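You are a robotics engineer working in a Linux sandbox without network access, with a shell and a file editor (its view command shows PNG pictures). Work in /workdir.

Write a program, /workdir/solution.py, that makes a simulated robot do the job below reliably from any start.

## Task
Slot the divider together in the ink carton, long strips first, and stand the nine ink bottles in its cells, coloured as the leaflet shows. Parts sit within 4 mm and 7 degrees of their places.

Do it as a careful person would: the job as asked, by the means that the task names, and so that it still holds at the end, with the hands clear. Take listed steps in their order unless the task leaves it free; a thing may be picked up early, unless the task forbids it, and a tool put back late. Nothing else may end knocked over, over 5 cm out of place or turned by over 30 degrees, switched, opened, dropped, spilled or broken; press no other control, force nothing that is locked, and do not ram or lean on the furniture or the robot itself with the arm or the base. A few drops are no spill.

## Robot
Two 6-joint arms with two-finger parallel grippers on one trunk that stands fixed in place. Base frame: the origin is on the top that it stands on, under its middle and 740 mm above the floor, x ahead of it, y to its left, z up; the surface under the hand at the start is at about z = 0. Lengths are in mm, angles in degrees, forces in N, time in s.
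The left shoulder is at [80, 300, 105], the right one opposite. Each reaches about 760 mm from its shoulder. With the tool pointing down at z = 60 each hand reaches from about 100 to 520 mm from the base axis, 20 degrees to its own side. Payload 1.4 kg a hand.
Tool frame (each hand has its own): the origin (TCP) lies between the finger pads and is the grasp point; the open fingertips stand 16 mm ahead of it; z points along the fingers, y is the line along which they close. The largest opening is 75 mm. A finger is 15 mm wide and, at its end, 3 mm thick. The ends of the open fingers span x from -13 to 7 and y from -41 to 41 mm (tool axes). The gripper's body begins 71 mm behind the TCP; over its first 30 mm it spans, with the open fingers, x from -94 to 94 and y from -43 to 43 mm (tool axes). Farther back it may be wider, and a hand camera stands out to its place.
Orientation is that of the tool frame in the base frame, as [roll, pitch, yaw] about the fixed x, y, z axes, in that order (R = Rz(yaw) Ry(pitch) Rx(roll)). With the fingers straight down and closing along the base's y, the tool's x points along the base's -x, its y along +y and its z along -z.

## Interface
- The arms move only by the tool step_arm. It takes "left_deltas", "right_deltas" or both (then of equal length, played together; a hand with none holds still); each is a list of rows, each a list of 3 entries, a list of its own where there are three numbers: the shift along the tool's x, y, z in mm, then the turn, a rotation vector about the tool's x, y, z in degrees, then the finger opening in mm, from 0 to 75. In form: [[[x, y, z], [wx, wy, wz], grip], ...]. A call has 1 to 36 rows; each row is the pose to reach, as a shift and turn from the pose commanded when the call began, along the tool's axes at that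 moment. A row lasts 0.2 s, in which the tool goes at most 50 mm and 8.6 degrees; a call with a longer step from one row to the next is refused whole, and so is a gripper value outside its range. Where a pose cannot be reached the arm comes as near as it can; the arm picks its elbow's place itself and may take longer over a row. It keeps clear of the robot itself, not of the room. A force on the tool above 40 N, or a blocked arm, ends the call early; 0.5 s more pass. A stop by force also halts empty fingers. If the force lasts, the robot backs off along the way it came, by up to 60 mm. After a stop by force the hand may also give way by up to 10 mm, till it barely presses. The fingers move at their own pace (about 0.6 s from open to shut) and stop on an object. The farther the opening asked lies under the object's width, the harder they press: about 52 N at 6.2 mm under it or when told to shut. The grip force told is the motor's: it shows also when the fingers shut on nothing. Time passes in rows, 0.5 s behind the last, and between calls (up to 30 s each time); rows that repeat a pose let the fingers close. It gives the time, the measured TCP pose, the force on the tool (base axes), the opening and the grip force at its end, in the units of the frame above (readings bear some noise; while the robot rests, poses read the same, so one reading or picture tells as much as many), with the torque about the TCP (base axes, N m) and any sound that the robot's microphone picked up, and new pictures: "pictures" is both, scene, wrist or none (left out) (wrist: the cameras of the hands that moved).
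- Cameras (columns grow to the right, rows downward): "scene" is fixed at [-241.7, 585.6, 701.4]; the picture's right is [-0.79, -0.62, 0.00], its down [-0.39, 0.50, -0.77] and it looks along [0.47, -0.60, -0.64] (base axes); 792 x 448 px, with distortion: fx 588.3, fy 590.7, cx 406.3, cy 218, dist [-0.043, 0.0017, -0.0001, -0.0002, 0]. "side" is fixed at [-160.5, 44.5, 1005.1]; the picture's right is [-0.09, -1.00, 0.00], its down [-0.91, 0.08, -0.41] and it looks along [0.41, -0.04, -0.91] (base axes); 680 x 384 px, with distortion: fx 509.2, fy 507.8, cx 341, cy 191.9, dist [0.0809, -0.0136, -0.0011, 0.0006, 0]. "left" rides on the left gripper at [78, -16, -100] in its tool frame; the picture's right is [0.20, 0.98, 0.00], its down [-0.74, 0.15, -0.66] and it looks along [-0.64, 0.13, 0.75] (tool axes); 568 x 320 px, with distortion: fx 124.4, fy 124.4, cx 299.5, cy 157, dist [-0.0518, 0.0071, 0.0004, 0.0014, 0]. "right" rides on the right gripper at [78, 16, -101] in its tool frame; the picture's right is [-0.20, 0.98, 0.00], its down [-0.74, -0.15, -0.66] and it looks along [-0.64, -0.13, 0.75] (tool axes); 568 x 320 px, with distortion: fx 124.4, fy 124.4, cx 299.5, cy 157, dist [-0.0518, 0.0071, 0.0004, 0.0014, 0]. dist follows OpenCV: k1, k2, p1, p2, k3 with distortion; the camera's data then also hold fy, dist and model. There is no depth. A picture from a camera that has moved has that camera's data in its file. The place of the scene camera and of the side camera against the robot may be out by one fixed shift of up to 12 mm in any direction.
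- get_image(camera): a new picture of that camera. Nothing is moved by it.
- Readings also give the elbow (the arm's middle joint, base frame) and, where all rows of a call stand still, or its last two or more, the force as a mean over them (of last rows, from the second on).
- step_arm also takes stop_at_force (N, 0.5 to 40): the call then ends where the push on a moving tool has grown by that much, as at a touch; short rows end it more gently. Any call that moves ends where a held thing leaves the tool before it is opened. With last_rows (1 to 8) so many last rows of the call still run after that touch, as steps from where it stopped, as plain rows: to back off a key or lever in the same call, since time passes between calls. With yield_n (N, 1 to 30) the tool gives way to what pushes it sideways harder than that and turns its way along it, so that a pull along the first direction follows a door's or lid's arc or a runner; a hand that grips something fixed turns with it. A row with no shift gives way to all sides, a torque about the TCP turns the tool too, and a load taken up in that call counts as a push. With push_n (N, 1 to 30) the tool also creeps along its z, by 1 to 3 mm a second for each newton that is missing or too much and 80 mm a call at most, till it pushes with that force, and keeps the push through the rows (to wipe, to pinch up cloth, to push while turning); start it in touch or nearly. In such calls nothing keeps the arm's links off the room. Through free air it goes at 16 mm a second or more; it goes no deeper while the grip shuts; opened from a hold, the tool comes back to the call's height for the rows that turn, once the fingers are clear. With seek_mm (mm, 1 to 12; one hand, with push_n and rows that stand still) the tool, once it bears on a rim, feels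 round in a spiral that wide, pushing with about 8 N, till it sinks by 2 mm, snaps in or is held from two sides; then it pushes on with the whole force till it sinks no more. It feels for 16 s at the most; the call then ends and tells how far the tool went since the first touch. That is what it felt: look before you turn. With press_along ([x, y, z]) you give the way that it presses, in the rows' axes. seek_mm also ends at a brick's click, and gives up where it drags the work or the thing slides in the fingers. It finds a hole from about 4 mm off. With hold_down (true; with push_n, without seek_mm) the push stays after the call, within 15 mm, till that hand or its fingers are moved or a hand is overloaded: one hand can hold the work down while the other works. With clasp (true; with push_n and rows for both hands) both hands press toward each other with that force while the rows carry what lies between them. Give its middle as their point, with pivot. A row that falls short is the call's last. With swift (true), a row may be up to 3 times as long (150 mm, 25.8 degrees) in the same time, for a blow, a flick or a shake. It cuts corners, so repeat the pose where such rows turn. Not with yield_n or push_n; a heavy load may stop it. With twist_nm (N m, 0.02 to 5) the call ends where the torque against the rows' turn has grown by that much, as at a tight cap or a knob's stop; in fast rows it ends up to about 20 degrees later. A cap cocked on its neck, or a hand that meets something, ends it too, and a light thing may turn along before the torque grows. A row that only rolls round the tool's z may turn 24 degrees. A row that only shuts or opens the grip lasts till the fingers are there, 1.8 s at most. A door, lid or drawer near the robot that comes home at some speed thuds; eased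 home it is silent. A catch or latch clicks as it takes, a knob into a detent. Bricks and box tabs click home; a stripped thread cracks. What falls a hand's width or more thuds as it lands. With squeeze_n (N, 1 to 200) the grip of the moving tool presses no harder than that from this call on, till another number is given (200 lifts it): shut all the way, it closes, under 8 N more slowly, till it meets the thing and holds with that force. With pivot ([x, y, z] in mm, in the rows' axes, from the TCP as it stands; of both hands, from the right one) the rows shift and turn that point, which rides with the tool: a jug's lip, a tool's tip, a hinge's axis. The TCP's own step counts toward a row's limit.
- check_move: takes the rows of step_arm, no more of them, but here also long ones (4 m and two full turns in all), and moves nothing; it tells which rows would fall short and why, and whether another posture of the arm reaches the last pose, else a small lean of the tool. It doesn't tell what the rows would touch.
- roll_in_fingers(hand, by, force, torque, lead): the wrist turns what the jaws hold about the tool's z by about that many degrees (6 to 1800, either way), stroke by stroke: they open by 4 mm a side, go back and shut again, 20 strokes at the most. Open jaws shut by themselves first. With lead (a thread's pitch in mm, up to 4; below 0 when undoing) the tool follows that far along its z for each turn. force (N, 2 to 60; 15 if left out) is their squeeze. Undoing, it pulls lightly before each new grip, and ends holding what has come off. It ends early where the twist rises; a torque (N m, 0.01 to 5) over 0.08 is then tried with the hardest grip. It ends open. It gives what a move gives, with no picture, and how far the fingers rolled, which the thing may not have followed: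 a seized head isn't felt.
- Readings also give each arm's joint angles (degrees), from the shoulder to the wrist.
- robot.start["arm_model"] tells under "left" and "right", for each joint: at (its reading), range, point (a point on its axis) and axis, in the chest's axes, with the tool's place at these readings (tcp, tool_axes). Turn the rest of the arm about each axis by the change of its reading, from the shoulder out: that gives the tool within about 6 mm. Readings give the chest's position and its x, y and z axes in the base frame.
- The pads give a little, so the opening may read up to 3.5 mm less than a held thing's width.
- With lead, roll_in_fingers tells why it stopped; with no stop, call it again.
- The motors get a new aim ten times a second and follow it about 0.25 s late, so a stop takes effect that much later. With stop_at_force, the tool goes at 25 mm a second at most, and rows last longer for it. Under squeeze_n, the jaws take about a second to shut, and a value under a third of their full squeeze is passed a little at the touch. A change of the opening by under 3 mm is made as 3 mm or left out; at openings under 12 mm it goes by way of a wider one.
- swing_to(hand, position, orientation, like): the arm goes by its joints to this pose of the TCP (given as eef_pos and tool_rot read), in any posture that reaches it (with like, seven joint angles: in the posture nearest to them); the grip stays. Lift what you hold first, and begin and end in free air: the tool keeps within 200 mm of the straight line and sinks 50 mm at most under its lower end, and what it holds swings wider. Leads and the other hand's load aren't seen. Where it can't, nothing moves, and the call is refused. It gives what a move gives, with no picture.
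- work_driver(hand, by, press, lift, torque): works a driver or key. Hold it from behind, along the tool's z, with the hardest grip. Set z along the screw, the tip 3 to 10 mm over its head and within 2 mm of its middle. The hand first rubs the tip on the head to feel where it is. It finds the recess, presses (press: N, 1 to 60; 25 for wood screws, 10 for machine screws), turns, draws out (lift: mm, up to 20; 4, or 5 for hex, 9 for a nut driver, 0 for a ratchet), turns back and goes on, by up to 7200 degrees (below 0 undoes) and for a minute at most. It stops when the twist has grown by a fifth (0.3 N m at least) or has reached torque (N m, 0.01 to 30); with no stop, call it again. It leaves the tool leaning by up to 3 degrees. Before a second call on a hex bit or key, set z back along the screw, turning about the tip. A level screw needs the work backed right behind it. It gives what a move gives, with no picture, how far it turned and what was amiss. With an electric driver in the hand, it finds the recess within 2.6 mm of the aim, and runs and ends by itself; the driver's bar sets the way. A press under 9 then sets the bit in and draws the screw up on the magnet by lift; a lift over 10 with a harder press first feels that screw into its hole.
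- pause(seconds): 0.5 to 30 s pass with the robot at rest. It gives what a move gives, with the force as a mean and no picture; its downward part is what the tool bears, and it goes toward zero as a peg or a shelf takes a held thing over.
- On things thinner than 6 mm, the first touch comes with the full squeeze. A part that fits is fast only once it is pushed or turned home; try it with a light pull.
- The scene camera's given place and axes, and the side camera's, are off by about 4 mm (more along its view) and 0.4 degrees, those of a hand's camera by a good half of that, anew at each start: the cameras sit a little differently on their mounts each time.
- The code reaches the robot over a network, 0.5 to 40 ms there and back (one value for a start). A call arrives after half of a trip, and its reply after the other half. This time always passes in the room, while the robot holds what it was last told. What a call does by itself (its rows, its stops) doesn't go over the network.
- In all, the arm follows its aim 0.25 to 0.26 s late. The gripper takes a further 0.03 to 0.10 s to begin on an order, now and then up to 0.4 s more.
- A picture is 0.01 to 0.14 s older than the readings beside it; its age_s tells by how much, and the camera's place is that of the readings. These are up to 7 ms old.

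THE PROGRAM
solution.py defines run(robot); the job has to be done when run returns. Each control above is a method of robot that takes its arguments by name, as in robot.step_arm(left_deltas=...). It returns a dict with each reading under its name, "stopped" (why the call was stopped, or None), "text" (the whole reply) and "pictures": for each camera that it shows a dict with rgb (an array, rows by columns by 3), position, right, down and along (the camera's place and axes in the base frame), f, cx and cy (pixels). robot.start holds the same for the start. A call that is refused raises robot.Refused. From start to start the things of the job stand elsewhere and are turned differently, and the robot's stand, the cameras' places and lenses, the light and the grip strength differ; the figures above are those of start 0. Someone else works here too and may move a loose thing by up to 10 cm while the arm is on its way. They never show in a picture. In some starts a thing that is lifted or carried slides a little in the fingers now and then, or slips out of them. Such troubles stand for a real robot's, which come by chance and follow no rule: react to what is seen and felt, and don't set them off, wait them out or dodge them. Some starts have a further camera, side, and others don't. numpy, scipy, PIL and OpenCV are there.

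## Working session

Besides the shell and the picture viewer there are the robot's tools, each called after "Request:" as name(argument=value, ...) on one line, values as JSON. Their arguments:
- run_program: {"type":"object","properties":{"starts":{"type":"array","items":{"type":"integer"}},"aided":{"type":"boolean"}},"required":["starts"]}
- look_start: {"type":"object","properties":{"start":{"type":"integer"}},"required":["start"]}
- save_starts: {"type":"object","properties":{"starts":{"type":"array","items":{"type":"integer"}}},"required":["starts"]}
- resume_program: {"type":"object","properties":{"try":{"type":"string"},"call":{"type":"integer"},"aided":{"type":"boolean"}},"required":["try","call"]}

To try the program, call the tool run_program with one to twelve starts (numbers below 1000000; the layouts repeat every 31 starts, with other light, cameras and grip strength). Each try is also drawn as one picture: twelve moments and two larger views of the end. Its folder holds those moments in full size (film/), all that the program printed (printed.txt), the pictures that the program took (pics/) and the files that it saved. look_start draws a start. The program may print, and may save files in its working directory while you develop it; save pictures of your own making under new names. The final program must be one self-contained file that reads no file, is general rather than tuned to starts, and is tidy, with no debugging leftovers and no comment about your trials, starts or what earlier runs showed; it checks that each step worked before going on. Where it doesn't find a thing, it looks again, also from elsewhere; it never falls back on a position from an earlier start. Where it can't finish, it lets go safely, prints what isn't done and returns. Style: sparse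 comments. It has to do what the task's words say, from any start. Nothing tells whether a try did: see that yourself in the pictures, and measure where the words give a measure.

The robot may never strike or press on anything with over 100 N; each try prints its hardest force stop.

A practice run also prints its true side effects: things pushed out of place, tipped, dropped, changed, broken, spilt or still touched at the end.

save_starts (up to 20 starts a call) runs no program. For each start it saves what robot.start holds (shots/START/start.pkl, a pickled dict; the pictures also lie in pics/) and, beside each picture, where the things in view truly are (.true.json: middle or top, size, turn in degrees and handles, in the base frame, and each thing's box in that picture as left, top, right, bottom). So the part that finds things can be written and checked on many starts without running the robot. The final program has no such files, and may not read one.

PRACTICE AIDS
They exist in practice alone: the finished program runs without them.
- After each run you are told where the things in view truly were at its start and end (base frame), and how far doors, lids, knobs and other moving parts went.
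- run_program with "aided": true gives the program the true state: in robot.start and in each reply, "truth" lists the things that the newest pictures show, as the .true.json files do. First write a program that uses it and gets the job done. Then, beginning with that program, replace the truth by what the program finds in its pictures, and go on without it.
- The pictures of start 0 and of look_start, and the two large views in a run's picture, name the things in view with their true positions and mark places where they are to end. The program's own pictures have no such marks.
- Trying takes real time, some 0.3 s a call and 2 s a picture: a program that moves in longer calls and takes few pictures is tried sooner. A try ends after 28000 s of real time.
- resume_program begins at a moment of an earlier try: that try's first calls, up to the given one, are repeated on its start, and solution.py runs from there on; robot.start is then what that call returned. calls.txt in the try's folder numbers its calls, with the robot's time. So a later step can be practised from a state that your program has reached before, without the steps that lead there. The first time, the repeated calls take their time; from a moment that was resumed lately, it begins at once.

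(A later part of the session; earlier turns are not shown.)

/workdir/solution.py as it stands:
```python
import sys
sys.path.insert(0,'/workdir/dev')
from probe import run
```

```bash
cd /workdir/dev; sed -n 1,340p src/07_job.py
```

```text
# ---------------------------------------------------------------- how the parts are handled

STRIP_SEATS = ([pose((0, side * CELL_PITCH[1] / 2, CARD + STRIP_HEIGHT / 2)) for side in (-1, 1)]
               + [pose((side * CELL_PITCH[0] / 2, 0, CARD + STRIP_HEIGHT / 2), 90 * DEG * EZ) for side in (-1, 1)])
CELLS = [pose((*(CELL_PITCH * [k % 3 - 1, 1 - k // 3]), CARD)) for k in range(9)]
FAR = np.radians([0.0, -12, 85, 75, 90, 0])
OUTLOOKS = [[(CARRY, 25, 0), (CARRY, 70, 0)], [(FAR, 50, 70), (FAR, 10, -70), (FAR, 0, 70)]]
Part = namedtuple("Part", "kind holder seat")
Lift = namedtuple("Lift", "cost holder frames entry")
Plan = namedtuple("Plan", "cost arm carried part pick place")
NO_LIFT = Lift(np.inf, None, None, None)


def no_goal(arm, carried, solids, source):
    return NO_LIFT._replace(cost=0.0)


def tilt_cost(tilt):
    return 0.012 * abs(tilt - 15) + 0.4 * (tilt > 35)


class Entry:
    """A slanted way into a tight seat: one edge of the part dips in first, on the side that way points to."""

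    def __init__(self, kind, seat, way):
        self.kind, self.seat, self.way = kind, seat, way
        self.edges = [seat[:3, 3] * [1, 1, 0] + sign * way * kind.span / 2 + CARD * EZ for sign in (1, -1)]
        self.sides = np.array([CARTON[2] - CARD if abs(edge @ way) > 60 else STRIP_HEIGHT for edge in self.edges])
        self.angle = np.arcsin((kind.lead + self.sides[1] - self.sides[0]) / kind.span)

    def frame(self, out, depth, share=1.0):
        """The part with a share of the slant, its first edge that deep and that far beyond touching the side."""
        angle = self.angle * share
        out += self.kind.play - max(depth, self.kind.dip) * np.tan(angle)
        shift = out * self.way + (self.sides[0] - depth) * EZ
        return pose(self.edges[0] + shift, np.cross(EZ, self.way) * angle) @ pose(-self.edges[0]) @ self.seat

    def raised(self, height):
        return pose(height * EZ) @ self.seat

    def depths(self, frame):
        """How far the first and the second edge lie below the tops of their sides."""
        return self.sides + CARD - apply(frame @ inverse(self.seat), self.edges)[:, 2]


class Strip:
    """lead is how much deeper than the second edge the first one goes in, and gap how far from its side."""

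    width, squeeze, wide, ajar, tracker = CARD, 18.0, 28.0, 20.0, Flutes
    play, lead, dip, gap, push, late_slant, slack = 1.0, 16.0, 8.0, 3.5, 1.5, 0.7, 3.5
    pick_heights, place_heights = [0, 22, 45, 65, 85], [0, 30, 60, 75, 90]
    fine, turns = ((2, 1.0, 2.5), (1, 1.2, 0.8)), np.array([0, np.pi])
    # The farther the hand sits toward -x, the less of the strip its camera sees.
    grasps = [(tilt_cost(tilt) + cost, grasp((x - 5 + tilt / 4, 0, 13), tilt * DEG))
              for tilt in (-25, -12, -6, 0, 10, 20, 30, 35, 40, 48)
              for x, cost in [(0, 0), (24, 0.5), (48, 0.7), (-24, 0.9), (-48, 2.5)]]

    def __init__(self, size):
        self.size, self.name, self.model, self.span = size, size + " strip", strip_model(size), STRIP_LENGTH[size]
        self.hover, self.leeway = (5.0, np.array([9.0, 1.8])) if size == "long" else (25.0, np.inf)
        self.load = np.c_[grid(np.linspace(-1, 1, 7) * (self.span / 2 - 4), [0], [-17, 17]), np.full(14, 4.0)]

    def entries(self, seat):
        return [(0.0, Entry(self, seat, sign * seat[:3, 0])) for sign in (-1, 1)]

    def shows(self, view, frame):
        return zigzag(view, self.span, frame) > (0.38 if self.size == "long" else 0.7)


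class StripToPress(Strip):
    """A strip in its seat, met from above by the shut fingertips."""

    wide, turns = 0.0, np.arange(4) * 90 * DEG
    grasps = [(tilt_cost(tilt), grasp((0, 0, STRIP_HEIGHT / 2 + 8), tilt * DEG)) for tilt in (0, 10, 20, 30)]


class Bottle:
    width, squeeze, wide, ajar, tracker = 2 * CAP_RADIUS, 45.0, 50.0, 36.0, Outline
    play, lead, dip, gap, push, late_slant, slack = 1.5, 10.0, 5.0, 4.5, 2.0, 0.0, 9.0
    pick_heights, place_heights = [0, 20, 40, 66, 92], [0, 27, 54, 73, 92]
    fine, hover, leeway = ((0.9, 0.9, 2.0), (1.5, 1.5, 10)), 4.0, 1.7
    turns = np.arange(24) * 15 * DEG
    grasps = [(tilt_cost(tilt), grasp((0, 0, 70), tilt * DEG)) for tilt in (-12, -6, 0, 6, 12, 22, 32, 42, 50)]
    load = np.c_[np.vstack([ring(12, 7, 8), ring(12, 40, 8)]), np.full(16, 8.0)]
    span = 2 * BOTTLE_RADIUS

    def __init__(self, ink):
        self.ink, self.name, self.model = ink, ink + " bottle", BOTTLES[ink]

    def entries(self, seat):
        """The cells are tight along y only and are filled from +y on; the camera judges distance least well."""
        options = [Entry(self, seat, way) for way in (-EY, EY)]
        return [(12 * entry.angle ** 2 + 2.0 * (entry.way[1] > 0 and entry.sides[0] == STRIP_HEIGHT)
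                 + 0.4 * seat[1, 0] ** 2, entry) for entry in options]

    def shows(self, view, frame):
        found = fit(view, self.model, frame, np.diag(limits((3, 2, 4), (1, 1, 0.01)) ** 2))
        return found.support > 0.45 and found.count >= 10 and between(frame, found.frame)[2] < 7


class BottleByCap(Bottle):
    """A fallen bottle, taken so that it can be stood up."""

    wide = 44.0
    grasps = [(0.3 * (tilt < 0), grasp((0, 0, 70), tilt * DEG)) for tilt in (-63, -55, -40, -22, 0, 22, 40, 55, 63)]


class BottleByBody(Bottle):
    """A fallen bottle, taken so that it can be laid down another way round."""

    width, wide = 2 * BOTTLE_RADIUS, 62.0
    grasps = [(abs(tilt - 90) / 60 + 0.5 * (z < 30), grasp((0, 0, z), sign * tilt * DEG))
              for tilt in range(54, 127, 18) for sign in (1, -1) for z in (30, 14)]


class BottleToDrag(Bottle):
    """A fallen bottle that lies too close to something to be taken; the fingertips go astride its top."""

    wide, turns = 24.0, [0.0]
    grasps = [(abs(tilt - 90) / 60 + abs(roll) / 40,
               grasp((-28 * sign, 0, 25), sign * tilt * DEG) @ pose(turn=(roll + 90 - 90 * sign) * DEG * EZ))
              for tilt in range(50, 131, 20) for sign in (1, -1) for roll in (-30, -15, 0, 15, 30)]


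# ---------------------------------------------------------------- the job

class Job:
    def __init__(self, robot):
        self.robot, self.scene = robot, Scene(robot)
        self.slots, self.strips, self.chart, self.filled = [0, 1, 2, 3], [], (), 0
        self.arm, self.held, self.carried, self.tracker = None, None, None, None
        self.way_out, self.level, self.drift, self.stale, self.under_way = [], 0, np.zeros(3), True, False
        self.tried = Counter()
        self.right = -500.0  # The hands keep out of the room beyond this y, where nothing of the job stands.

    # ---- getting about

    def obstacles(self, arm, without=None):
        scene = self.scene
        self.right = min([self.right] + [thing.value[1] - 200 for thing in scene.things + [without] if thing])
        solids = [TABLE, *POLE] + [box((-900, -1500, 0), (x, y, 1500)) for x, y in [(-130, 1500), (1500, self.right)]]
        if scene.leaflet is not None:
            sheet = on_sheet([-900, 215], [-5, 300])
            solids += placed([hull(np.vstack([sheet, sheet * [0, 1, 1] + 300 * EX])),
                              box((170, -1500, 0), (900, 1500, 1500))], scene.leaflet)
        if without and without is scene.stand:
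            solids += placed(stand_model(self.slots[1:]).solids, without.frame)
        return solids + [solid for thing in scene.things if thing is not without for solid in thing.bulk()]

    def travel(self, posture):
        arm, self.way_out = self.arm, []
        spheres = hand_spheres(arm, arm.opening)
        if self.held:
            spheres = np.vstack([spheres, np.c_[apply(self.carried, self.held.load[:, :3]), self.held.load[:, 3]]])
        arm.follow(route(arm, posture, spheres, self.obstacles(arm)), 30.0, True)

    def use(self, arm):
        if self.arm not in (None, arm):
            self.travel(PARKED)
        self.arm = arm

    def postures(self, holder, frames):
        postures, room = self.arm.solve(holder.frame @ np.asarray(frames) @ inverse(self.carried))
        if room.min() < -1 * DEG:
            raise Failed("the place is out of the %s arm's reach" % self.arm.name)
        return postures

    def glide(self, holder, frames, pace, learn=True):
        self.arm.follow(self.postures(holder, frames), pace, learn)

    def steer(self, holder, frame, shift, turn, **options):
        return self.arm.steer(holder.frame @ frame, self.carried, limits(shift, turn), **options)

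    def approach(self, lift):
        """Goes to the top of a lift, looks about, and notes the way back out of it."""
        holder, self.level = lift.holder, len(lift.frames) - 1
        self.travel(self.postures(holder, lift.frames[-1:])[0])
        _, down, ahead = apply(inverse(self.arm.camera()), [*holder.value[:2], 0])
        if holder.name in INKS and not self.held and abs(down) > 1.15 * ahead:
            # A hand that is swung far out has the bottle in its picture only from lower down.
            self.descend(lift, 2, 15.0)
        view = self.check(holder, 20) if holder in self.scene.things else self.look()
        self.scene.spot_bottles(view)
        self.way_out = self.postures(holder, lift.frames)
        return view

    def descend(self, lift, level, pace):
        self.way_out = self.postures(lift.holder, lift.frames)
        self.arm.follow(self.way_out[level:self.level][::-1], pace, True)
        self.level = level

    def hover(self, plan, opening):
        self.use(plan.arm)
        self.carried, plan.arm.grip = plan.carried, opening
        return self.approach(plan.pick)

    def withdraw(self):
        """Rises straight up at first, then along the lift that the hand came down."""
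        arm, way, self.way_out = self.arm, self.way_out, []
        heights = [arm.tool(posture)[2, 3] - arm.frame[2, 3] for posture in way]
        above = [k for k, height in enumerate(heights) if height > 10]
        if above:
            posture, room = arm.solve(pose(heights[above[0]] * EZ) @ arm.frame)
            arm.follow([posture if room > 0 else way[above[0]]], 7.0)
        if above[1:]:
            arm.follow(way[above[1:]], 15.0, arm.aim_known)

    # ---- looking

    def survey(self):
        """Looks over the table from more and more places, till all that is needed has been found."""
        scene = self.scene
        if self.arm:
            self.travel(PARKED)
        for arm in scene.arms:
            arm.follow([np.r_[arm.posture[0], CARRY[1:]], PARKED], 35.0)
        scene.views, views = [], [scene.look(eye) for eye in scene.cameras + scene.arms]
        for outlooks in OUTLOOKS:
            for arm in scene.arms:
                for posture, heading, roll in outlooks:
                    goal = posture + np.radians([heading, 0, 0, 0, 0, roll])
                    arm.follow([np.r_[arm.posture[0], CARRY[1:5], arm.posture[5]], goal], 35.0, True)
                    views.append(scene.look(arm))
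                arm.follow([np.r_[arm.posture[0], CARRY[1:]], PARKED], 35.0, True)
            scene.digest(views)
            views = []
            self.chart = max(scene.charts, key=scene.charts.get, default=())
            found = scene.carton and scene.stand and not scene.carton.lost and not scene.stand.lost
            if found and scene.chart_known and not self.missing():
                break
        if not (found and self.chart):
            raise Failed("the carton, the stand or the leaflet is nowhere to be seen")
        self.stale = False
        if scene.upset and self.missing():
            for _ in self.inspect():
                if not self.missing():
                    break

    def inspect(self, *parts):
        """Pictures, one by one, from above these parts and then above the carton's middle, with either hand."""
        arms = sorted(self.scene.arms, key=lambda arm: arm is not self.arm)
        for arm, part in itertools.product(arms, [*parts, Part(Bottle(INKS[0]), self.scene.carton, pose(20 * EZ))]):
            plan = self.plan(part, no_goal, [arm])
            if plan:
                yield self.hover(plan, 75.0)

    def confirm(self, kind, seat):
        """Whether a picture, from here or else from elsewhere, shows the part in its seat."""
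        scene = self.scene
        others = self.inspect(Part(kind, scene.carton, seat))
        for view in itertools.chain([self.check(scene.carton, np.inf, True)], others):
            scene.prepare(view, nearest(scene.bottles, (scene.carton.frame @ seat)[:2, 3], 30))
            if kind.shows(view, inverse(view.frame) @ scene.carton.frame @ seat):
                return True
            scene.upset = True
        return False

    def missing(self):
        wanted = Counter(self.chart[self.filled + isinstance(self.held, Bottle):])
        return wanted - Counter(bottle.name for bottle in self.scene.bottles)

    def look(self):
        """A picture from the working hand, which also tells how the part now sits between the fingers."""
        arm, kind, scene = self.arm, self.held, self.scene
        view = scene.look(arm)
        if kind:
            if arm.opening < 0.5 * kind.width:
                raise Failed("the %s has slipped out" % kind.name)
            scene.prepare(view)
            guess = inverse(arm.mount) @ self.carried
            self.tracker = self.tracker or kind.tracker(view, kind, guess)
            frame, match = self.tracker.find(view, guess, apply(inverse(self.carried), 8 * EZ))
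            self.last = match, self.carried, frame, view.in_front #DEV
            if match > 0.55:
                self.carried = arm.mount @ frame
            view.hand = view.hand + placed(kind.model.solids, inverse(arm.mount) @ self.carried, 2.0)
        return view

    def check(self, thing, leeway, may_be_hidden=False):
        """Measures where the thing stands before the hand; fails if that is not as expected."""
        scene, view = self.scene, self.look()
        if thing.name in INKS:
            scene.observe(view, scene.carton, scene.carton.value, 0.7)
        before = inverse(view.frame) @ thing.frame
        scene.loosen(thing, thing.jitter)
        if not (scene.locate(view, thing, (0, 25) if may_be_hidden else (0, 25, 120)) or may_be_hidden):
            thing.lost = self.stale = True
            if thing.name in INKS:
                scene.forget(thing)
                scene.upset = True
                scene.spot_bottles(view)
                self.stale = bool(self.missing())
            raise Failed("the %s is no longer there" % thing.name)
        levers = [1, 1, 1, 60, 60, 60 * (thing.name not in INKS)]
        moved = np.linalg.norm(between(before, inverse(view.frame) @ thing.frame) * levers)
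        self.out = moved #DEV
        if moved > leeway:
            raise Failed("the %s has moved" % thing.name)
        return view

    # ---- planning

    def plan_lift(self, arm, part, carried, solids):
        kind, frame = part.kind, part.holder.frame
        seats = [frame @ part.seat @ pose(turn=turn * EZ) for turn in kind.turns]
        frames, costs = best_columns(arm, seats, kind.pick_heights, carried, kind.wide, kind.load, solids)
        return Lift(costs.min(), part.holder, inverse(frame) @ frames[costs.argmin()], None)

    def into(self, kind, target):
        """A goal: for an arm and its grasp, the best way down into a seat in the carton."""
        def goal(arm, carried, solids, source):
            carton, hold = self.scene.carton, (carried, kind.ajar, kind.load, solids)
            seats = [target @ pose(turn=turn * EZ) for turn in kind.turns]
            frames, costs = best_columns(arm, carton.frame @ seats, kind.place_heights, *hold)
            options = [(costs[k] + cost + 0.15 * entry.way @ self.drift, k, entry)
                       for k in np.flatnonzero(costs < np.inf) for cost, entry in kind.entries(seats[k])]
            if not options:
                return NO_LIFT
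            slanted = [[entry.frame(0, kind.lead), entry.frame(-kind.gap, -5)] for _, _, entry in options]
            totals = 0.5 * rate(arm, carton.frame @ np.array(slanted), *hold) + [option[0] for option in options]
            _, k, entry = options[totals.argmin()]
            return Lift(totals.min(), carton, inverse(carton.frame) @ frames[k], entry)
        return goal

    def aside(self, kind, upright, onward):
        """A goal: the best way to set a bottle on the table so that the onward goal can be reached from there."""
        @functools.cache
        def rests(arm):
            places = self.scene.spots(arm)
            if upright:
                return [standing(kind.ink, place) for place in places]
            return [Fallen(kind.ink, place, np.arctan2(*(arm.points[0, :2] - place)[::-1]) + turn * DEG)
                    for place in places[:5] for turn in (0, -40, 40, -75, 75)]

        @functools.cache
        def next_plan(rest):
            return self.plan(Part((Bottle if upright else BottleByCap)(kind.ink), rest, np.eye(4)), onward)

        def goal(arm, carried, solids, source):
```

```bash
cd /workdir/dev; sed -n 341,700p src/07_job.py
```

```text
            lifts = [self.plan_lift(arm, Part(kind, rest, np.eye(4)), carried, solids) for rest in rests(arm)]
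            lifts = [lift._replace(cost=lift.cost + rank / len(lifts)) for rank, lift in enumerate(lifts)]
            usable = (lift for lift in sorted(lifts, key=lambda lift: lift.cost)
                      if lift.cost < np.inf and next_plan(lift.holder))
            return min(itertools.islice(usable, 2), key=lambda lift: lift.cost + next_plan(lift.holder).cost,
                       default=NO_LIFT)
        return goal

    def into_open(self, kind):
        """A goal: the best straight way along which to drag a fallen bottle to where there is room round it."""
        bare, spine = functools.cache(self.scene.bare), np.outer([12, 30, 48, 66], EZ)

        def goal(arm, carried, solids, source):
            places, room = bare()
            shifts = places - source.value[:2]
            lengths = np.linalg.norm(shifts, axis=1)
            near = (room > 25) & (lengths > 35) & (lengths < 170) & (places % 20 == 0).all(1)
            if not near.any():
                return NO_LIFT
            ways = np.tile(source.frame, (near.sum(), 6, 1, 1))
            ways[..., :2, 3] += shifts[near, None] * np.linspace(0, 1, 6)[:, None]
            centres = spine @ source.frame[:3, :3].T + ways[..., None, :3, 3]
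            gaps = gap_to([solid for solid in solids if solid is not TABLE], centres, [20, 20, 19, 14])
            awkward = abs(np.linalg.norm(places[near] - arm.points[0, :2], axis=1) - 340)
            costs = (rate(arm, ways, carried, kind.wide, None, solids) + lengths[near] / 100 + awkward / 60
                     + 8 * np.exp(-gaps[:, -1] / 25) + 4 * np.exp(-room[near] / 30))
            costs[gaps.min(1) < np.minimum(gaps[:, 0], 3) - 1] = np.inf
            rest = Fallen(kind.ink, places[near][costs.argmin()], *source.value[2:])
            lift = self.plan_lift(arm, Part(kind, rest, np.eye(4)), carried, solids)
            return lift._replace(cost=lift.cost + costs.min())
        return goal

    def plan(self, part, goal, arms=None):
        """The best arm and grasp that take the part from where it is to the goal; None if there is none."""
        best, least, things = None, np.inf, self.scene.things
        if part.holder.name in INKS:
            self.scene.forget(part.holder)
        for arm in arms or self.scene.arms:
            solids = self.obstacles(arm, part.holder)
            for cost, carried in sorted(part.kind.grasps, key=lambda option: option[0]):
                cost += 0.2 * (arm is not self.arm) + 0.5 * self.tried[arm, carried.tobytes()] ** 2
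                pick = cost < least and self.plan_lift(arm, part, carried, solids)
                place = pick and cost + pick.cost < least and goal(arm, carried, solids, part.holder)
                if place and cost + pick.cost + place.cost < least:
                    least = cost + pick.cost + place.cost
                    best = Plan(least, arm, carried, part, pick, place)
        self.scene.things = things
        return best

    def goals(self, kind, target):
        """Where a part may go next, each with the way to hold it: to its seat, or else by way of the table."""
        seat = self.into(kind, target)
        if isinstance(kind, Strip):
            return [(kind, seat)]
        upright, by_body, to_drag = self.aside(kind, True, seat), BottleByBody(kind.ink), BottleToDrag(kind.ink)
        return [(BottleByCap(kind.ink), upright), (by_body, self.aside(by_body, False, upright)),
                (to_drag, self.into_open(to_drag)), (kind, seat), (kind, upright)]

    def parts(self, kind):
        """The parts that can be taken in this way, the likeliest first."""
        scene = self.scene
        if isinstance(kind, Strip):
            return [Part(kind, scene.stand, slot_frame(slot)) for slot in self.slots[:1] if slot == len(self.strips)]
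        upright = type(kind) is Bottle
        bottles = [bottle for bottle in scene.bottles if bottle.name == kind.ink and bottle.round == upright]
        bottles.sort(key=lambda b: np.linalg.norm(b.value[:2] - scene.carton.value[:2]) - 2000 * min(b.score, 0.8))
        return [Part(kind, bottle, np.eye(4)) for bottle in bottles]

    def choose(self, kind, target):
        for way, goal in self.goals(kind, target):
            plans = []
            for part in self.parts(way):
                plans += filter(None, [self.plan(part, goal)])
                if plans and plans[-1].cost < 4:
                    break
            if plans:
                return min(plans, key=lambda plan: plan.cost)
        self.stale = self.scene.upset = True
        raise Failed("no %s is in sight and in reach" % kind.name)

    def replan(self, kind, target):
        """The way on for the part that is held."""
        for way, goal in self.goals(kind, target):
            if type(way) is type(self.held):
                place = goal(self.arm, self.carried, self.obstacles(self.arm), None)
                if place.cost < np.inf:
                    return place
        raise Failed("there is no way on for the %s" % kind.name)

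    # ---- taking and placing

    def reach(self, plan):
        """Brings the open fingers to the part."""
        arm, kind, holder, frames = plan.arm, plan.part.kind, plan.part.holder, plan.pick.frames
        self.tried[arm, plan.carried.tobytes()] += 1
        self.hover(plan, kind.wide)
        hold = self.carried, kind.wide - 4, kind.load, self.obstacles(arm, holder)
        if rate(arm, holder.frame @ frames[None], *hold)[0] == np.inf:
            raise Failed("the way to the %s is no longer free" % kind.name)
        self.descend(plan.pick, 1, 15.0)
        self.check(holder, 14)
        self.steer(holder, frames[1], 3.0, 2.0)
        self.descend(plan.pick, 0, 8.0)
        self.check(holder, 8)
        self.steer(holder, frames[0], (1.5, 1.0, 1.3), (1, 1.5, 1.2))
        self.way_out = self.postures(holder, frames)

    def drag(self, plan):
        bottle, rest = plan.part.holder, plan.place.holder
        self.reach(plan)
        way = [pose(-9 * EZ) @ bottle.frame_at(value) for value in np.linspace(bottle.value, rest.value, 6)]
        self.glide(bottle, inverse(bottle.frame) @ way, 4.0, False)
        bottle.value, self.way_out = rest.value, self.postures(rest, plan.place.frames)
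        self.scene.loosen(bottle, bottle.doubt / 4)
        self.withdraw()
        self.scene.spot_bottles(self.look())

    def take(self, plan):
        arm, kind, holder, frames = plan.arm, plan.part.kind, plan.part.holder, plan.pick.frames
        self.reach(plan)
        away = between(self.carried, inverse(arm.frame) @ holder.frame @ frames[0])
        arm.set_grip(0.0, squeeze_n=kind.squeeze)
        if not max(kind.width - 4.5, 1.5) < arm.opening < kind.width + 2:
            raise Failed("the %s is not between the fingers" % kind.name)
        self.held, self.carried, self.tracker = kind, nudged(self.carried, away * [1, 0, 1, 0, 1, 0]), None
        self.under_way, self.tried = True, Counter()
        if holder is self.scene.stand:
            holder.model = stand_model(self.slots[1:])
            self.slots.pop(0)
        else:
            self.scene.forget(holder)
        self.look()
        self.withdraw()
        return plan.place

    def depths(self, entry):
        self.check(self.scene.carton, 20, True)
        return entry.depths(inverse(self.scene.carton.frame) @ self.arm.frame @ self.carried)

    def enter(self, entry):
        """Dips the first edge in, lays it against its side, and goes on down till the second edge is in too."""
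        kind, carton = self.held, self.scene.carton
        gap, dip, push = kind.gap, kind.dip, kind.push
        for _ in range(3):
            self.check(carton, 15)
            self.steer(carton, entry.frame(-gap, -5), (1.3, 1.3, 2.5), (1.2, 0.8, 1.2))
            dipped = entry.frame(-gap, dip)
            self.glide(carton, [dipped], 3.0)
            self.steer(carton, dipped, (2.0, 2.0, 1.2), 1.5, tries=2, learn=False)
            if self.depths(entry)[0] > 0.6 * dip:
                self.steer(carton, dipped, (2.0, 1.5, 1.4), (1.5, 1.0, 1.5), tries=2, learn=False)
                deep = kind.lead + 3.5
                way = [entry.frame(push, 1.15 * dip), entry.frame(push + 2.5, deep),
                       entry.frame(push + 3.5, deep + max(entry.sides[0] - entry.sides[1], 0), kind.late_slant)]
                self.glide(carton, way, 2.0, False)
                self.drift += entry.way
                if self.depths(entry).min() > (deep - kind.lead * kind.late_slant) * 0.45:
                    return
                NOTE('second edge caught') #DEV
                self.glide(carton, [entry.frame(0, kind.lead - 2), entry.frame(0, dip)], 3.0, False)
                push += 1.5
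            else:
                NOTE('first edge caught') #DEV
                gap += 1.0
            self.glide(carton, [entry.frame(-gap, -5)], 4.0, False)
        raise Failed("the %s has caught on an edge" % kind.name)

    def insert(self, place):
        kind, carton, entry = self.held, place.holder, place.entry
        self.approach(place)
        self.glide(carton, [*place.frames[-2:-1], entry.frame(-kind.gap, -5)], 10.0)
        self.enter(entry)
        self.glide(carton, [entry.frame(-kind.play, kind.lead + 3.5, 0), entry.raised(kind.hover)], 3.0, False)
        for _ in range(3):
            off = self.settle(entry)
            if np.linalg.norm(off[:2] / kind.leeway) < 1:
                break
        if off[2] > kind.slack:
            raise Failed("the %s does not go down" % kind.name)
        self.let_go(kind.ajar)

    def settle(self, entry):
        """Lines the part up over its seat and sets it down; tells how far off the seat it ends."""
        kind, carton = self.held, self.scene.carton
        if self.offset(entry)[2] < kind.hover / 2:
            self.glide(carton, [entry.raised(kind.hover)], 3.0, False)
        self.check(carton, 10, True)
        self.steer(carton, entry.raised(kind.hover), *kind.fine, tries=4, learn=False)
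        for _ in range(3):
            self.glide(carton, [entry.raised(-1.5)], 4.0, False)
            self.check(carton, 20, True)
            if self.offset(entry)[2] < 1.5:
                break
        return self.offset(entry)

    def offset(self, entry):
        return between(self.scene.carton.frame @ entry.seat, self.arm.frame @ self.carried)[:3]

    def lower(self, most):
        """Lowers the hand till something bears it."""
        arm, start = self.arm, self.arm.frame
        for depth in np.arange(5, most, 5.0):
            posture, room = arm.solve(pose(-depth * EZ) @ start)
            if room < -1 * DEG:
                break
            arm.follow([posture], 5.0)
            if arm.frame[2, 3] > start[2, 3] - depth + 4.5:
                break

    def set_down(self, place):
        self.approach(place)
        self.descend(place, 1, 12.0)
        self.lower(45)
        self.let_go(self.held.wide)
        self.under_way = False
        self.withdraw()
        self.scene.spot_bottles(self.look())
        self.stale = bool(self.missing())

    def press(self, kind, seat):
        """Pushes a strip down into its slots."""
        carton = self.scene.carton
        plan = self.plan(Part(StripToPress(kind.size), carton, seat), no_goal)
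        if plan:
            self.hover(plan, 0.0)
            self.descend(plan.pick, 2, 12.0)
            self.check(carton, 15)
            self.steer(carton, plan.pick.frames[2], 1.2, 2.0)
            self.lower(55)
            self.withdraw()

    def let_go(self, opening):
        self.held = None
        self.arm.set_grip(opening)

    def recover(self):
        """Brings the hand back up into free air, and looks the table over again if that is needed."""
        arm, scene = self.arm, self.scene
        if self.held:
            arm.note(self.robot.pause(seconds=1.0))
            if arm.opening < 0.5 * self.held.width:
                self.held, self.stale, scene.upset = None, True, True
                for bottle in scene.bottles:
                    bottle.score = 0.0
        if arm:
            if not self.held and arm.grip == 0:
                self.let_go(Bottle.ajar)
            self.withdraw()
        for arm in scene.arms:
            if not arm.aim_known:
                arm.restate_aim()
        if self.stale:
            self.survey()

    def advance(self, kind, seat):
        """Does the next thing that brings a part of this kind to its seat; True once it is seen there."""
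        self.recover()
        if self.held or not self.under_way:
            plan = None if self.held else self.choose(kind, seat)
            if plan and isinstance(plan.part.kind, BottleToDrag):
                self.drag(plan)
            else:
                place = self.take(plan) if plan else self.replan(kind, seat)
                (self.insert if place.entry else self.set_down)(place)
            return False
        seated = self.confirm(kind, seat)
        if not seated and kind.name == "short strip":
            self.press(kind, seat)
            seated = self.confirm(kind, seat)
        # The long strips stand loose till a short one locks them.
        if len(self.strips) < 3 and not all(self.confirm(Strip(size), at) for size, at in self.strips):
            raise Stuck("a long strip has fallen over in the carton")
        self.under_way = False
        if not seated:
            raise Failed("the %s is not in its seat" % kind.name)
        return True

    def put(self, kind, seat):
        """Seats a part, starting over from wherever a try goes wrong."""
        scene, troubles = self.scene, Counter()
        for _ in range(24):
            try:
                if self.advance(kind, seat):
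                    scene.forget(nearest(scene.bottles, (scene.carton.frame @ seat)[:2, 3], 30))
                    scene.upset = not all(bottle.round for bottle in scene.bottles)
                    return
            except (Failed, self.robot.Refused) as trouble:
                NOTE(trouble) #DEV
                troubles[str(trouble)] += 1
                if troubles[str(trouble)] == 4:
                    break
        raise Stuck("; ".join(troubles))

    def work(self):
        scene = self.scene
        for (size, _), seat in zip(STAND_SLOTS, STRIP_SEATS):
            self.put(Strip(size), seat)
            self.strips.append((size, seat))
            scene.carton.model = carton_model(self.strips)
        for ink, cell in zip(self.chart, CELLS):
            self.put(Bottle(ink), cell)
            scene.carton.contents += [solid._replace(hue=ink) for solid in placed(BOTTLE_BULK, cell)]
            self.filled += 1

    def set_aside(self):
        """Puts the held part on a bare spot of the table."""
        arm, kind = self.arm, self.held
        seat = pose(STRIP_HEIGHT / 2 * EZ * isinstance(kind, Strip))
        lifts = [self.plan_lift(arm, Part(kind, standing(INKS[0], place), seat), self.carried, self.obstacles(arm))
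                 for place in self.scene.spots(arm)]
        place = min(lifts, key=lambda lift: lift.cost, default=NO_LIFT)
        if place.cost < np.inf:
            self.set_down(place)

    def clear_away(self):
        """Lets go of whatever is still held, on something that bears it, and parks the hand."""
        troubles, self.stale = (Failed, self.robot.Refused), False
        with contextlib.suppress(*troubles):
            self.recover()
            if self.held:
                self.set_aside()
        with contextlib.suppress(*troubles):
            if self.held:
                self.way_out = [self.arm.posture]
                self.lower(300)
                self.let_go(self.held.wide)
                self.withdraw()
            if self.arm:
                self.travel(PARKED)


def run(robot):
    job = Job(robot)
    try:
        job.work()
        print("Done: the divider is built and the nine bottles stand in their cells.")
    except Stuck as trouble:
        print("Not done: %d of the 4 strips and %d of the 9 bottles are not in place (%s)."
              % (4 - len(job.strips), 9 - job.filled, trouble))
    job.clear_away()
```

```bash
cd /workdir/dev; cat wrap.py; cat errs.py; cat build.py
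```

```text
"""Development wrapper: logs what the job does."""
import lib,pickle,time,os,traceback
from lib import *
DROP=[None]; CFG={}; T0=time.time(); N=[0]; MOVES=[]; VIEWS=[]; TRUTH=[None]; FITS=[]
F=open('trace.txt','w',buffering=1)
def P(*a): print('%4.0f'%(time.time()-T0),*a,file=F)
class Spy:
    def __init__(s,robot,noside=False):
        s._r=robot; s.start=dict(robot.start); s.Refused=robot.Refused; s.n=0
        if noside: s.start['pictures']={k:v for k,v in robot.start['pictures'].items() if k!='side'}
    def __getattr__(s,k):
        f=getattr(s._r,k)
        def g(**kw):
            if k=='step_arm' and DROP[0] is not None:
                key=[x for x in kw if x.endswith('_deltas')][0]; rows=kw[key]
                if DROP[0]<len(rows)*0.2:
                    i=max(int(DROP[0]/0.2),0); DROP[0]=None
                    rows=[[a,b,50.0 if j>=i else c] for j,(a,b,c) in enumerate(rows[:i+2])]
                    f(**{**kw,key:rows}); r=dict(f(**{key:[[[0,0,0],[0,0,0],0.0]]},pictures='none')); s.n+=2; s.reply=r
                    r['stopped']='FORCED: the held thing left the tool'; P('   call',s.n,'STOPPED',r['stopped']); return r
                DROP[0]-=len(rows)*0.2+0.5
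            r=f(**kw); s.n+=1; s.reply=r
            if r.get('truth'): TRUTH[0]=r['truth']
            if r.get('stopped'): P('   call',s.n,'STOPPED',r['stopped'])
            for line in r['text'].split('\n'):
                if 'sound' in line or 'heard' in line: P('   call',s.n,line)
            return r
        return g
def hook(cls,name,after=None,before=None):
    f=getattr(cls,name)
    def g(self,*a,**k):
        if before: before(self,*a,**k)
        try: r=f(self,*a,**k)
        except Failed as e:
            pass
            raise
        if after: after(self,r,*a,**k)
        return r
    setattr(cls,name,g)
def fmt(v): return ' '.join('%.1f'%x for x in v)
def force(arm):
    r=arm.robot.reply; return np.array(r.get(arm.name+'_wrist_force',[0,0,0]))
def after_follow(arm,r,path,pace,learn=False,**k):
    MOVES.append((arm.name,*arm.log,arm.aim.copy(),arm.joints.copy(),arm.posture,arm.lag.copy(),force(arm),pace))
    e=between(arm.tool(arm.log[1]),arm.frame); R=arm.frame[:3,:3]
    P('      go#%d rows %d err %s | %s F %s'%(arm.robot.n,arm.log[4],fmt(R@e[:3]),fmt(np.degrees(arm.posture-arm.log[1])),fmt(force(arm))))
hook(Arm,'follow',after_follow)
hook(Arm,'steer',lambda s,r,goal,carried,tol,**k:P('    steer %.1f'%r,fmt(show6(between(goal,s.frame@carried)))))
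hook(Arm,'set_grip',lambda s,r,*a,**k:P('    grip',a,s.opening))
def after_scene_look(sc,view,eye):
    N[0]+=1; view.n=N[0]; VIEWS.append((view.n,view.eye.name,view.rgb.astype(np.uint8),view.focal,view.centre,view.dist,view.frame.copy(),TRUTH[0]))
hook(Scene,'look',after_scene_look)
def keep(view,tag,model,frame,extra=None):
    FITS.append((view.n,tag,model,frame,list(view.in_front),extra))
def after_look(job,view):
    if job.held and job.tracker is not CFG.get('tracker'):
        CFG['tracker']=job.tracker; DROP[0]=None
        if CFG['rng'].random()<CFG.get('drops' if job.held.width>CARD else 'strip_drops',0) and CFG.get('most',9)>0:
            CFG['most']=CFG.get('most',9)-1; DROP[0]=CFG['rng'].uniform(*CFG.get('when',(1.0,7.0))); P('DROP in %.1f s'%DROP[0])
    if job.held:
        m,c,fr,fro=job.last; d=show6(between(c,job.arm.mount@fr))
        P('  pic %d held %.2f'%(view.n,m),fmt(d),'w',job.arm.opening,'SLID' if abs(d).max()>2.5 or m<0.6 else '')
        front=view.in_front; view.in_front=fro; keep(view,'held',job.held.model,fr,inverse(job.arm.mount)@c); view.in_front=front
    else: keep(view,'none',Model(),np.eye(4)) if 0 else None
hook(Job,'look',after_look)
def after_locate(job,view,thing,*a,**k):
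    r=job.out
    f,s=job.scene.last
    rel=fmt(show6(between(thing.frame,job.arm.frame@job.carried)))
    if TRUTH[0] and thing.name=='carton':
        c=[t for t in TRUTH[0] if t['name']=='ink carton']; o=[t for t in TRUTH[0] if 'divider' in t['name'] or 'bottle' in t['name']]
        if c and o:
            C=on_table(*c[0]['centre'][:2],thing.value[2]+wrapped(c[0]['yaw']*DEG-thing.value[2],np.pi))
            mid=apply(inverse(thing.frame)@job.arm.frame@job.carried,[0,0,39.5*(job.held is not None and job.held.width>CARD)])
            t=min(o,key=lambda t:np.linalg.norm(apply(inverse(C),t['centre'])-mid))
            if job.held: rel+=' | true-est '+fmt(apply(inverse(C),t['centre'])-mid)+' tilt %d'%t['tilt']
            else: rel=' '.join('%s(%s)%d'%(t['name'][0],fmt(apply(inverse(C),t['centre'])),t['tilt']) for t in o if (abs(apply(inverse(C),t['centre']))<90).all() and ('divider' in t['name'] or t['tilt']>2 or t['centre'][2]>44))
    P('  pic %d %s out %.1f sup %.2f n %d surp %.0f at'%(view.n,thing.name,r,f.support,f.count,s),fmt(thing.value*[1,1,1/DEG,1,1/DEG][:len(thing.value)]),'| rel',rel)
    job.scene.prepare(view,thing); keep(view,thing.name,thing.model,f.frame)
hook(Job,'check',after_locate)
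def after_plan(job,p,kind,*a):
    c=inverse(p.carried)
    P('PLAN',kind.name.split()[0],type(p.part.kind).__name__[6:],'call',job.scene.robot.n,p.arm.name,'cost %.1f tilt %.0f x %.0f'%(p.cost,np.degrees(np.arctan2(c[0,2],-c[2,2])),c[0,3]),'pick %.0f place %.0f'%(yaw_of(p.pick.frames[0])/DEG,yaw_of(p.place.frames[0])/DEG),*(['way',p.place.entry.way.round(),'angle %.0f'%(p.place.entry.angle/DEG)] if p.place.entry else ['ASIDE',p.place.holder.value.round(1)]),type(p.part.holder).__name__,p.part.holder.value.round(1))
hook(Job,'choose',after_plan)
lib.NOTE=lambda t:P('NOTE',t)
hook(Strip,'shows',lambda k,r,view,frame:P('CHECK',r,'pic',view.n,'%.2f'%zigzag(view,k.span,frame)))
def after_shows(k,r,view,frame):
    f=fit(view,k.model,frame,np.diag(limits((3,2,4),(1,1,0.01))**2)); P('CHECK',r,'pic',view.n,'%.2f'%f.support,f.count,fmt(between(frame,f.frame)[:3]))
hook(Bottle,'shows',after_shows)
def after_survey(job,r,*a):
    sc=job.scene
    P('SURVEY',sc.carton.value*[1,1,1/DEG],sc.stand.value*[1,1,1/DEG],sc.leaflet[:2,3],[(''.join(c[0] for c in k),round(float(v),1)) for k,v in sc.charts.items()],' '.join('%s%d(%.0f,%.0f%s)%.2f'%(b.name[0],b.votes,*b.value[:2],'' if b.round else ',LYING %.0f'%(b.value[2]/DEG),b.score) for b in sc.bottles))
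    if sc.upset:
        T={}
        for v in VIEWS[-len(sc.views):]:
            for t in v[-1] or []:
                if 'bottle' in t['name'] and (t['tilt']>3 or t['centre'][2]>45): T[(t['name'][0],*np.round(t['centre'][:2],-1))]=t
        P('TRUE fallen',*['%s(%s)t%d'%(t['name'][0],fmt(t['centre']),t['tilt']) for t in T.values()])
hook(Job,'survey',after_survey)
def dump(job,*a,**k):
    import copy
    sc=job.scene
    STATES.append((N[0],sc.robot.n,dict(arms=[(a.value,a.mount.copy(),a.joints,a.play) for a in sc.arms],things=[(t.name,t.value,t.score) for t in sc.things],views=[v.n for v in sc.views],cams=[c.value for c in sc.cameras],leaflet=sc.leaflet,slots=list(job.slots),strips=len(job.strips),bottles=len(sc.carton.contents)//2,arm=job.arm and job.arm.name,drift=job.drift.copy())))
STATES=[]
hook(Job,'choose',before=dump)
hook(Job,'depths',lambda job,r,*a:P('    depths',fmt(r)))
hook(Scene,'fallen',lambda sc,r,view,ink,place:r and P('      fallen? pic',view.n,ink,fmt(r.value*[1,1,1/DEG,1,1/DEG]),'%.2f'%r.score))
hook(Job,'settle',lambda job,r,*a:P('    settled',fmt(r)))
hook(Job,'lower',lambda job,r,*a:P('    lowered to',fmt((job.arm.frame@job.carried)[:3,3])))
def report():
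    T=TRUTH[0] and [v[-1] for v in VIEWS if v[-1] and any(t['name']=='ink carton' for t in v[-1])]
    if not T: return
    T=T[-1]; c=[t for t in T if t['name']=='ink carton'][0]; C=on_table(*c['centre'][:2],c['yaw']*DEG); out=[]
    for key,places in (('long',[s[:3,3] for s in STRIP_SEATS[:2]]),('short',[s[:3,3] for s in STRIP_SEATS[2:]]),('bottle',[s[:3,3]+39.5*EZ for s in CELLS])):
        e=[(min(np.linalg.norm(apply(inverse(C),t['centre'])-p) for p in places),t['tilt']) for t in T if key in t['name']]
        if e: out.append('%s %d: %.1f mm %d deg'%(key,len(e),*np.max(e,0)))
    print('worst',' | '.join(out)); P('WORST',*out)
def main(robot,body=None,noside=False,**cfg):
    CFG.update(cfg,rng=np.random.default_rng(int(np.asarray(robot.start['pictures']['scene']['rgb'],int).sum())))
    spy=Spy(robot,noside)
    try: (body or lib.run)(spy)
    except Exception: P(traceback.format_exc()); print(traceback.format_exc().strip().split('\n')[-1][:200])
    finally:
        report()
        pickle.dump(STATES,open('states.pkl','wb')); pickle.dump(MOVES,open('moves.pkl','wb'))
        FITS[:]=[(n,t,(m.__class__.__name__,m.solids[0].hue,getattr(m,'lines',None),[tuple(s) for s in m.solids]),fr,[tuple(s) for s in fs],e) for n,t,m,fr,fs,e in FITS]
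        pickle.dump((VIEWS,FITS),open('views.pkl','wb')); P('END'); print('real time %.0f s, %d pictures'%(time.time()-T0,N[0]))
def strips_only(robot,count=4):
    job=Job(robot); scene=job.scene
    try:
        for (size,_),seat in list(zip(STAND_SLOTS,STRIP_SEATS))[:count]:
            job.put(Strip(size),seat); job.strips.append((size,seat)); scene.carton.model=carton_model(job.strips)
    except Stuck as e: print('FAILED',e)
    job.clear_away()
from lib import *
import pickle,glob,sys
E=[]
for d in sorted(sum([glob.glob('/workdir/runs/%s*'%a) for a in sys.argv[1:]],[])):
    try: V,_=pickle.load(open(d+'/views.pkl','rb'))
    except Exception: continue
    T=[v[-1] for v in V if v[-1] and any(t['name']=='ink carton' for t in v[-1])]
    if not T: continue
    T=T[-1]; c=[t for t in T if t['name']=='ink carton'][0]
    import re
    yaw=float(re.findall(r'carton out .* at \S+ \S+ (\S+)',open(d+'/trace.txt').read())[-1])*DEG
    C=on_table(*c['centre'][:2],yaw+wrapped(c['yaw']*DEG-yaw,np.pi)); row=np.full((9,2),np.nan)
    for t in T:
        if 'bottle' in t['name']:
            p=apply(inverse(C),t['centre'])[:2]; k=np.argmin([np.linalg.norm(p-s[:2,3]) for s in CELLS])
            if np.linalg.norm(p-CELLS[k][:2,3])<10: row[k]=p-CELLS[k][:2,3]
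    if np.isfinite(row).all(): E.append(row); print(d[-12:],' '.join('%4.1f,%4.1f'%tuple(r) for r in row))
E=np.array(E); print('mean',E.mean(0).T.round(1)); print('sd',E.std((0,1)), 'over 3.5:',(np.linalg.norm(E,axis=-1)>3.5).sum(),'of',E.size//2)
import glob,sys
src='\n'.join(open(f).read().rstrip('\n')+'\n' for f in sorted(glob.glob('/workdir/dev/src/[0-9]*.py')))
out=''.join(l for l in src.splitlines(True) if '#DEV' not in l)
open(sys.argv[1] if len(sys.argv)>1 else '/workdir/solution.py','w').write(out)
compile(out,'solution.py','exec')
print(len(out.splitlines()),'lines')
for i,l in enumerate(out.splitlines(),1):
    if len(l)>120: print(i,len(l),l.strip()[:100])
```

```bash
cd /workdir; ls runs/026_start220; cat runs/026_start220/solution.py 2>/dev/null | head; grep -h "DROP\|WORST" runs/026_start*/trace.txt; cat /tmp/t5_5.txt; grep -n "settled\|CHECK\|PLAN" runs/026_start214/trace.txt | tail -50
```

```text
calls.txt
film
film.png
moves.pkl
pics
printed.txt
solution.py
states.pkl
trace.txt
views.pkl
import sys
sys.path.insert(0,'/workdir/dev')
import wrap
def run(robot):
    wrap.main(robot,drops=0.1,most=1)
 759 DROP in 3.8 s
1614 WORST long 2: 1.9 mm 0 deg short 2: 1.2 mm 1 deg bottle 9: 4.5 mm 0 deg
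 882 DROP in 5.5 s
1527 WORST long 2: 0.8 mm 0 deg short 2: 0.5 mm 0 deg bottle 9: 2.9 mm 0 deg
 353 DROP in 3.9 s
2083 WORST long 2: 1.1 mm 0 deg short 2: 0.6 mm 0 deg bottle 9: 63.5 mm 92 deg
 496 DROP in 3.6 s
1866 WORST long 2: 0.4 mm 0 deg short 2: 1.4 mm 0 deg bottle 9: 312.1 mm 0 deg
1613 WORST long 2: 0.6 mm 0 deg short 2: 0.8 mm 0 deg bottle 9: 252.6 mm 0 deg
 817 WORST long 2: 1.5 mm 0 deg short 2: 1.5 mm 0 deg bottle 9: 3.0 mm 0 deg
1082 WORST long 2: 1.5 mm 0 deg short 2: 1.2 mm 0 deg bottle 9: 2.3 mm 0 deg
 814 DROP in 5.2 s
1959 WORST long 2: 1.8 mm 0 deg short 2: 1.1 mm 2 deg bottle 9: 180.7 mm 92 deg
209: 359 CHECK True pic 61 0.93
210: 362 PLAN blue call 173 right cost 0.7 tilt 12 x -1 pick -0 place 0 way [0. 1. 0.] angle 9 Thing [ 258.6 -272.4   -0. ]
217: 378 PLAN blue call 179 right cost 0.6 tilt 22 x -2 pick 15 place -0 way [0. 1. 0.] angle 9 Thing [ 326.9 -214.2   -0. ]
259: 419     settled -1.4 -1.5 -0.1
268: 424     settled 1.0 -0.9 -0.3
273: 429 CHECK True pic 76 0.94 29 0.7 -0.3 1.1
274: 436 PLAN green call 217 right cost 0.8 tilt 12 x -1 pick -15 place -0 way [0. 1. 0.] angle 9 Thing [ 266.7 -361.6   -0. ]
315: 475     settled -2.4 0.1 0.3
324: 479     settled -0.1 0.7 1.0
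329: 484 CHECK True pic 89 0.79 26 0.2 0.0 1.6
330: 491 PLAN red call 254 right cost 0.9 tilt 22 x -2 pick -60 place -0 way [0. 1. 0.] angle 9 Thing [ 218.  -573.2   -0. ]
359: 696 CHECK False pic 102 0.00 0 0.0 0.0 0.0
362: 708 CHECK False pic 103 0.00 0 0.0 0.0 0.0
365: 722 CHECK False pic 104 0.00 0 0.0 0.0 0.0
367: 737 PLAN red call 292 right cost 1.1 tilt 12 x -1 pick -60 place -0 way [0. 1. 0.] angle 9 Thing [ 167.4 -482.    -0. ]
398: 921 CHECK False pic 117 0.00 0 0.0 0.0 0.0
401: 933 CHECK False pic 118 0.00 0 0.0 0.0 0.0
404: 951 CHECK False pic 119 0.00 0 0.0 0.0 0.0
406:1033 PLAN red call 331 right cost 1.1 tilt 90 x -8 pick -0 place -0 ASIDE [ 300.  -520.     3.7   20.     0. ] Fallen [ 202.4 -536.5   -1.    20.1   -0. ]
434:1120 PLAN red call 357 right cost 1.5 tilt 55 x -6 pick 0 place -45 ASIDE [ 300. -520.    0.] Fallen [ 303.2 -518.6   -2.6   19.9   -0. ]
463:1191 PLAN red call 384 right cost 0.9 tilt 22 x -2 pick -45 place 0 way [0. 1. 0.] angle 9 Thing [ 299.1 -517.7   -0. ]
502:1246     settled -1.8 0.1 0.8
510:1250     settled 0.7 0.8 0.5
515:1255 CHECK True pic 144 0.84 27 0.9 0.5 1.5
516:1258 PLAN green call 418 right cost 1.5 tilt 22 x -2 pick -30 place -0 way [-0. -1. -0.] angle 14 Thing [ 402.4 -527.3    0. ]
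557:1306     settled -1.8 1.5 0.9
566:1311     settled -0.1 0.6 0.6
571:1316 CHECK True pic 157 0.93 28 1.0 0.4 1.6
572:1319 PLAN yellow call 456 right cost 1.7 tilt 22 x -2 pick -45 place -0 way [-0. -1. -0.] angle 14 Thing [ 349.6 -614.2   -0.1]
614:1364     settled -0.8 1.3 0.8
619:1369 CHECK True pic 168 0.61 19 -0.7 1.3 1.3
620:1374 PLAN green call 490 right cost 2.3 tilt 32 x -3 pick -30 place -0 way [-0. -1. -0.] angle 14 Thing [ 471.6 -539.1    0.1]
662:1419     settled 0.7 1.6 -2.0
673:1427     settled -1.1 1.8 -1.9
683:1434     settled -0.6 0.1 -2.0
688:1439 CHECK True pic 183 0.95 19 -3.4 0.2 0.2
689:1442 PLAN red call 538 right cost 1.3 tilt 12 x -1 pick -75 place -45 way [-0. -1. -0.] angle 9 Thing [ 101.5 -512.    -0. ]
732:1483     settled -1.8 0.1 0.7
741:1488     settled -2.7 0.9 0.5
751:1494     settled -1.9 -0.2 0.7
756:1499 CHECK True pic 198 0.81 21 -1.5 0.4 -0.2
757:1503 PLAN green call 584 right cost 4.3 tilt 6 x 0 pick -75 place -45 way [-0. -1. -0.] angle 9 Thing [ 141.7 -364.     0. ]
799:1545     settled -2.1 -0.5 -3.1
808:1551     settled 1.8 1.6 -0.1
820:1559     settled -1.3 -0.6 -2.1
825:1565 CHECK True pic 213 0.91 20 -3.1 1.9 -1.2
826:1567 PLAN blue call 630 right cost 1.9 tilt 22 x -2 pick -60 place 0 way [-0. -1. -0.] angle 9 Thing [ 288.8 -691.7   -0.1]
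866:1602     settled -0.8 2.7 0.3
877:1608     settled -1.2 0.4 -0.4
882:1612 CHECK True pic 226 1.00 28 -1.0 1.0 0.6
```

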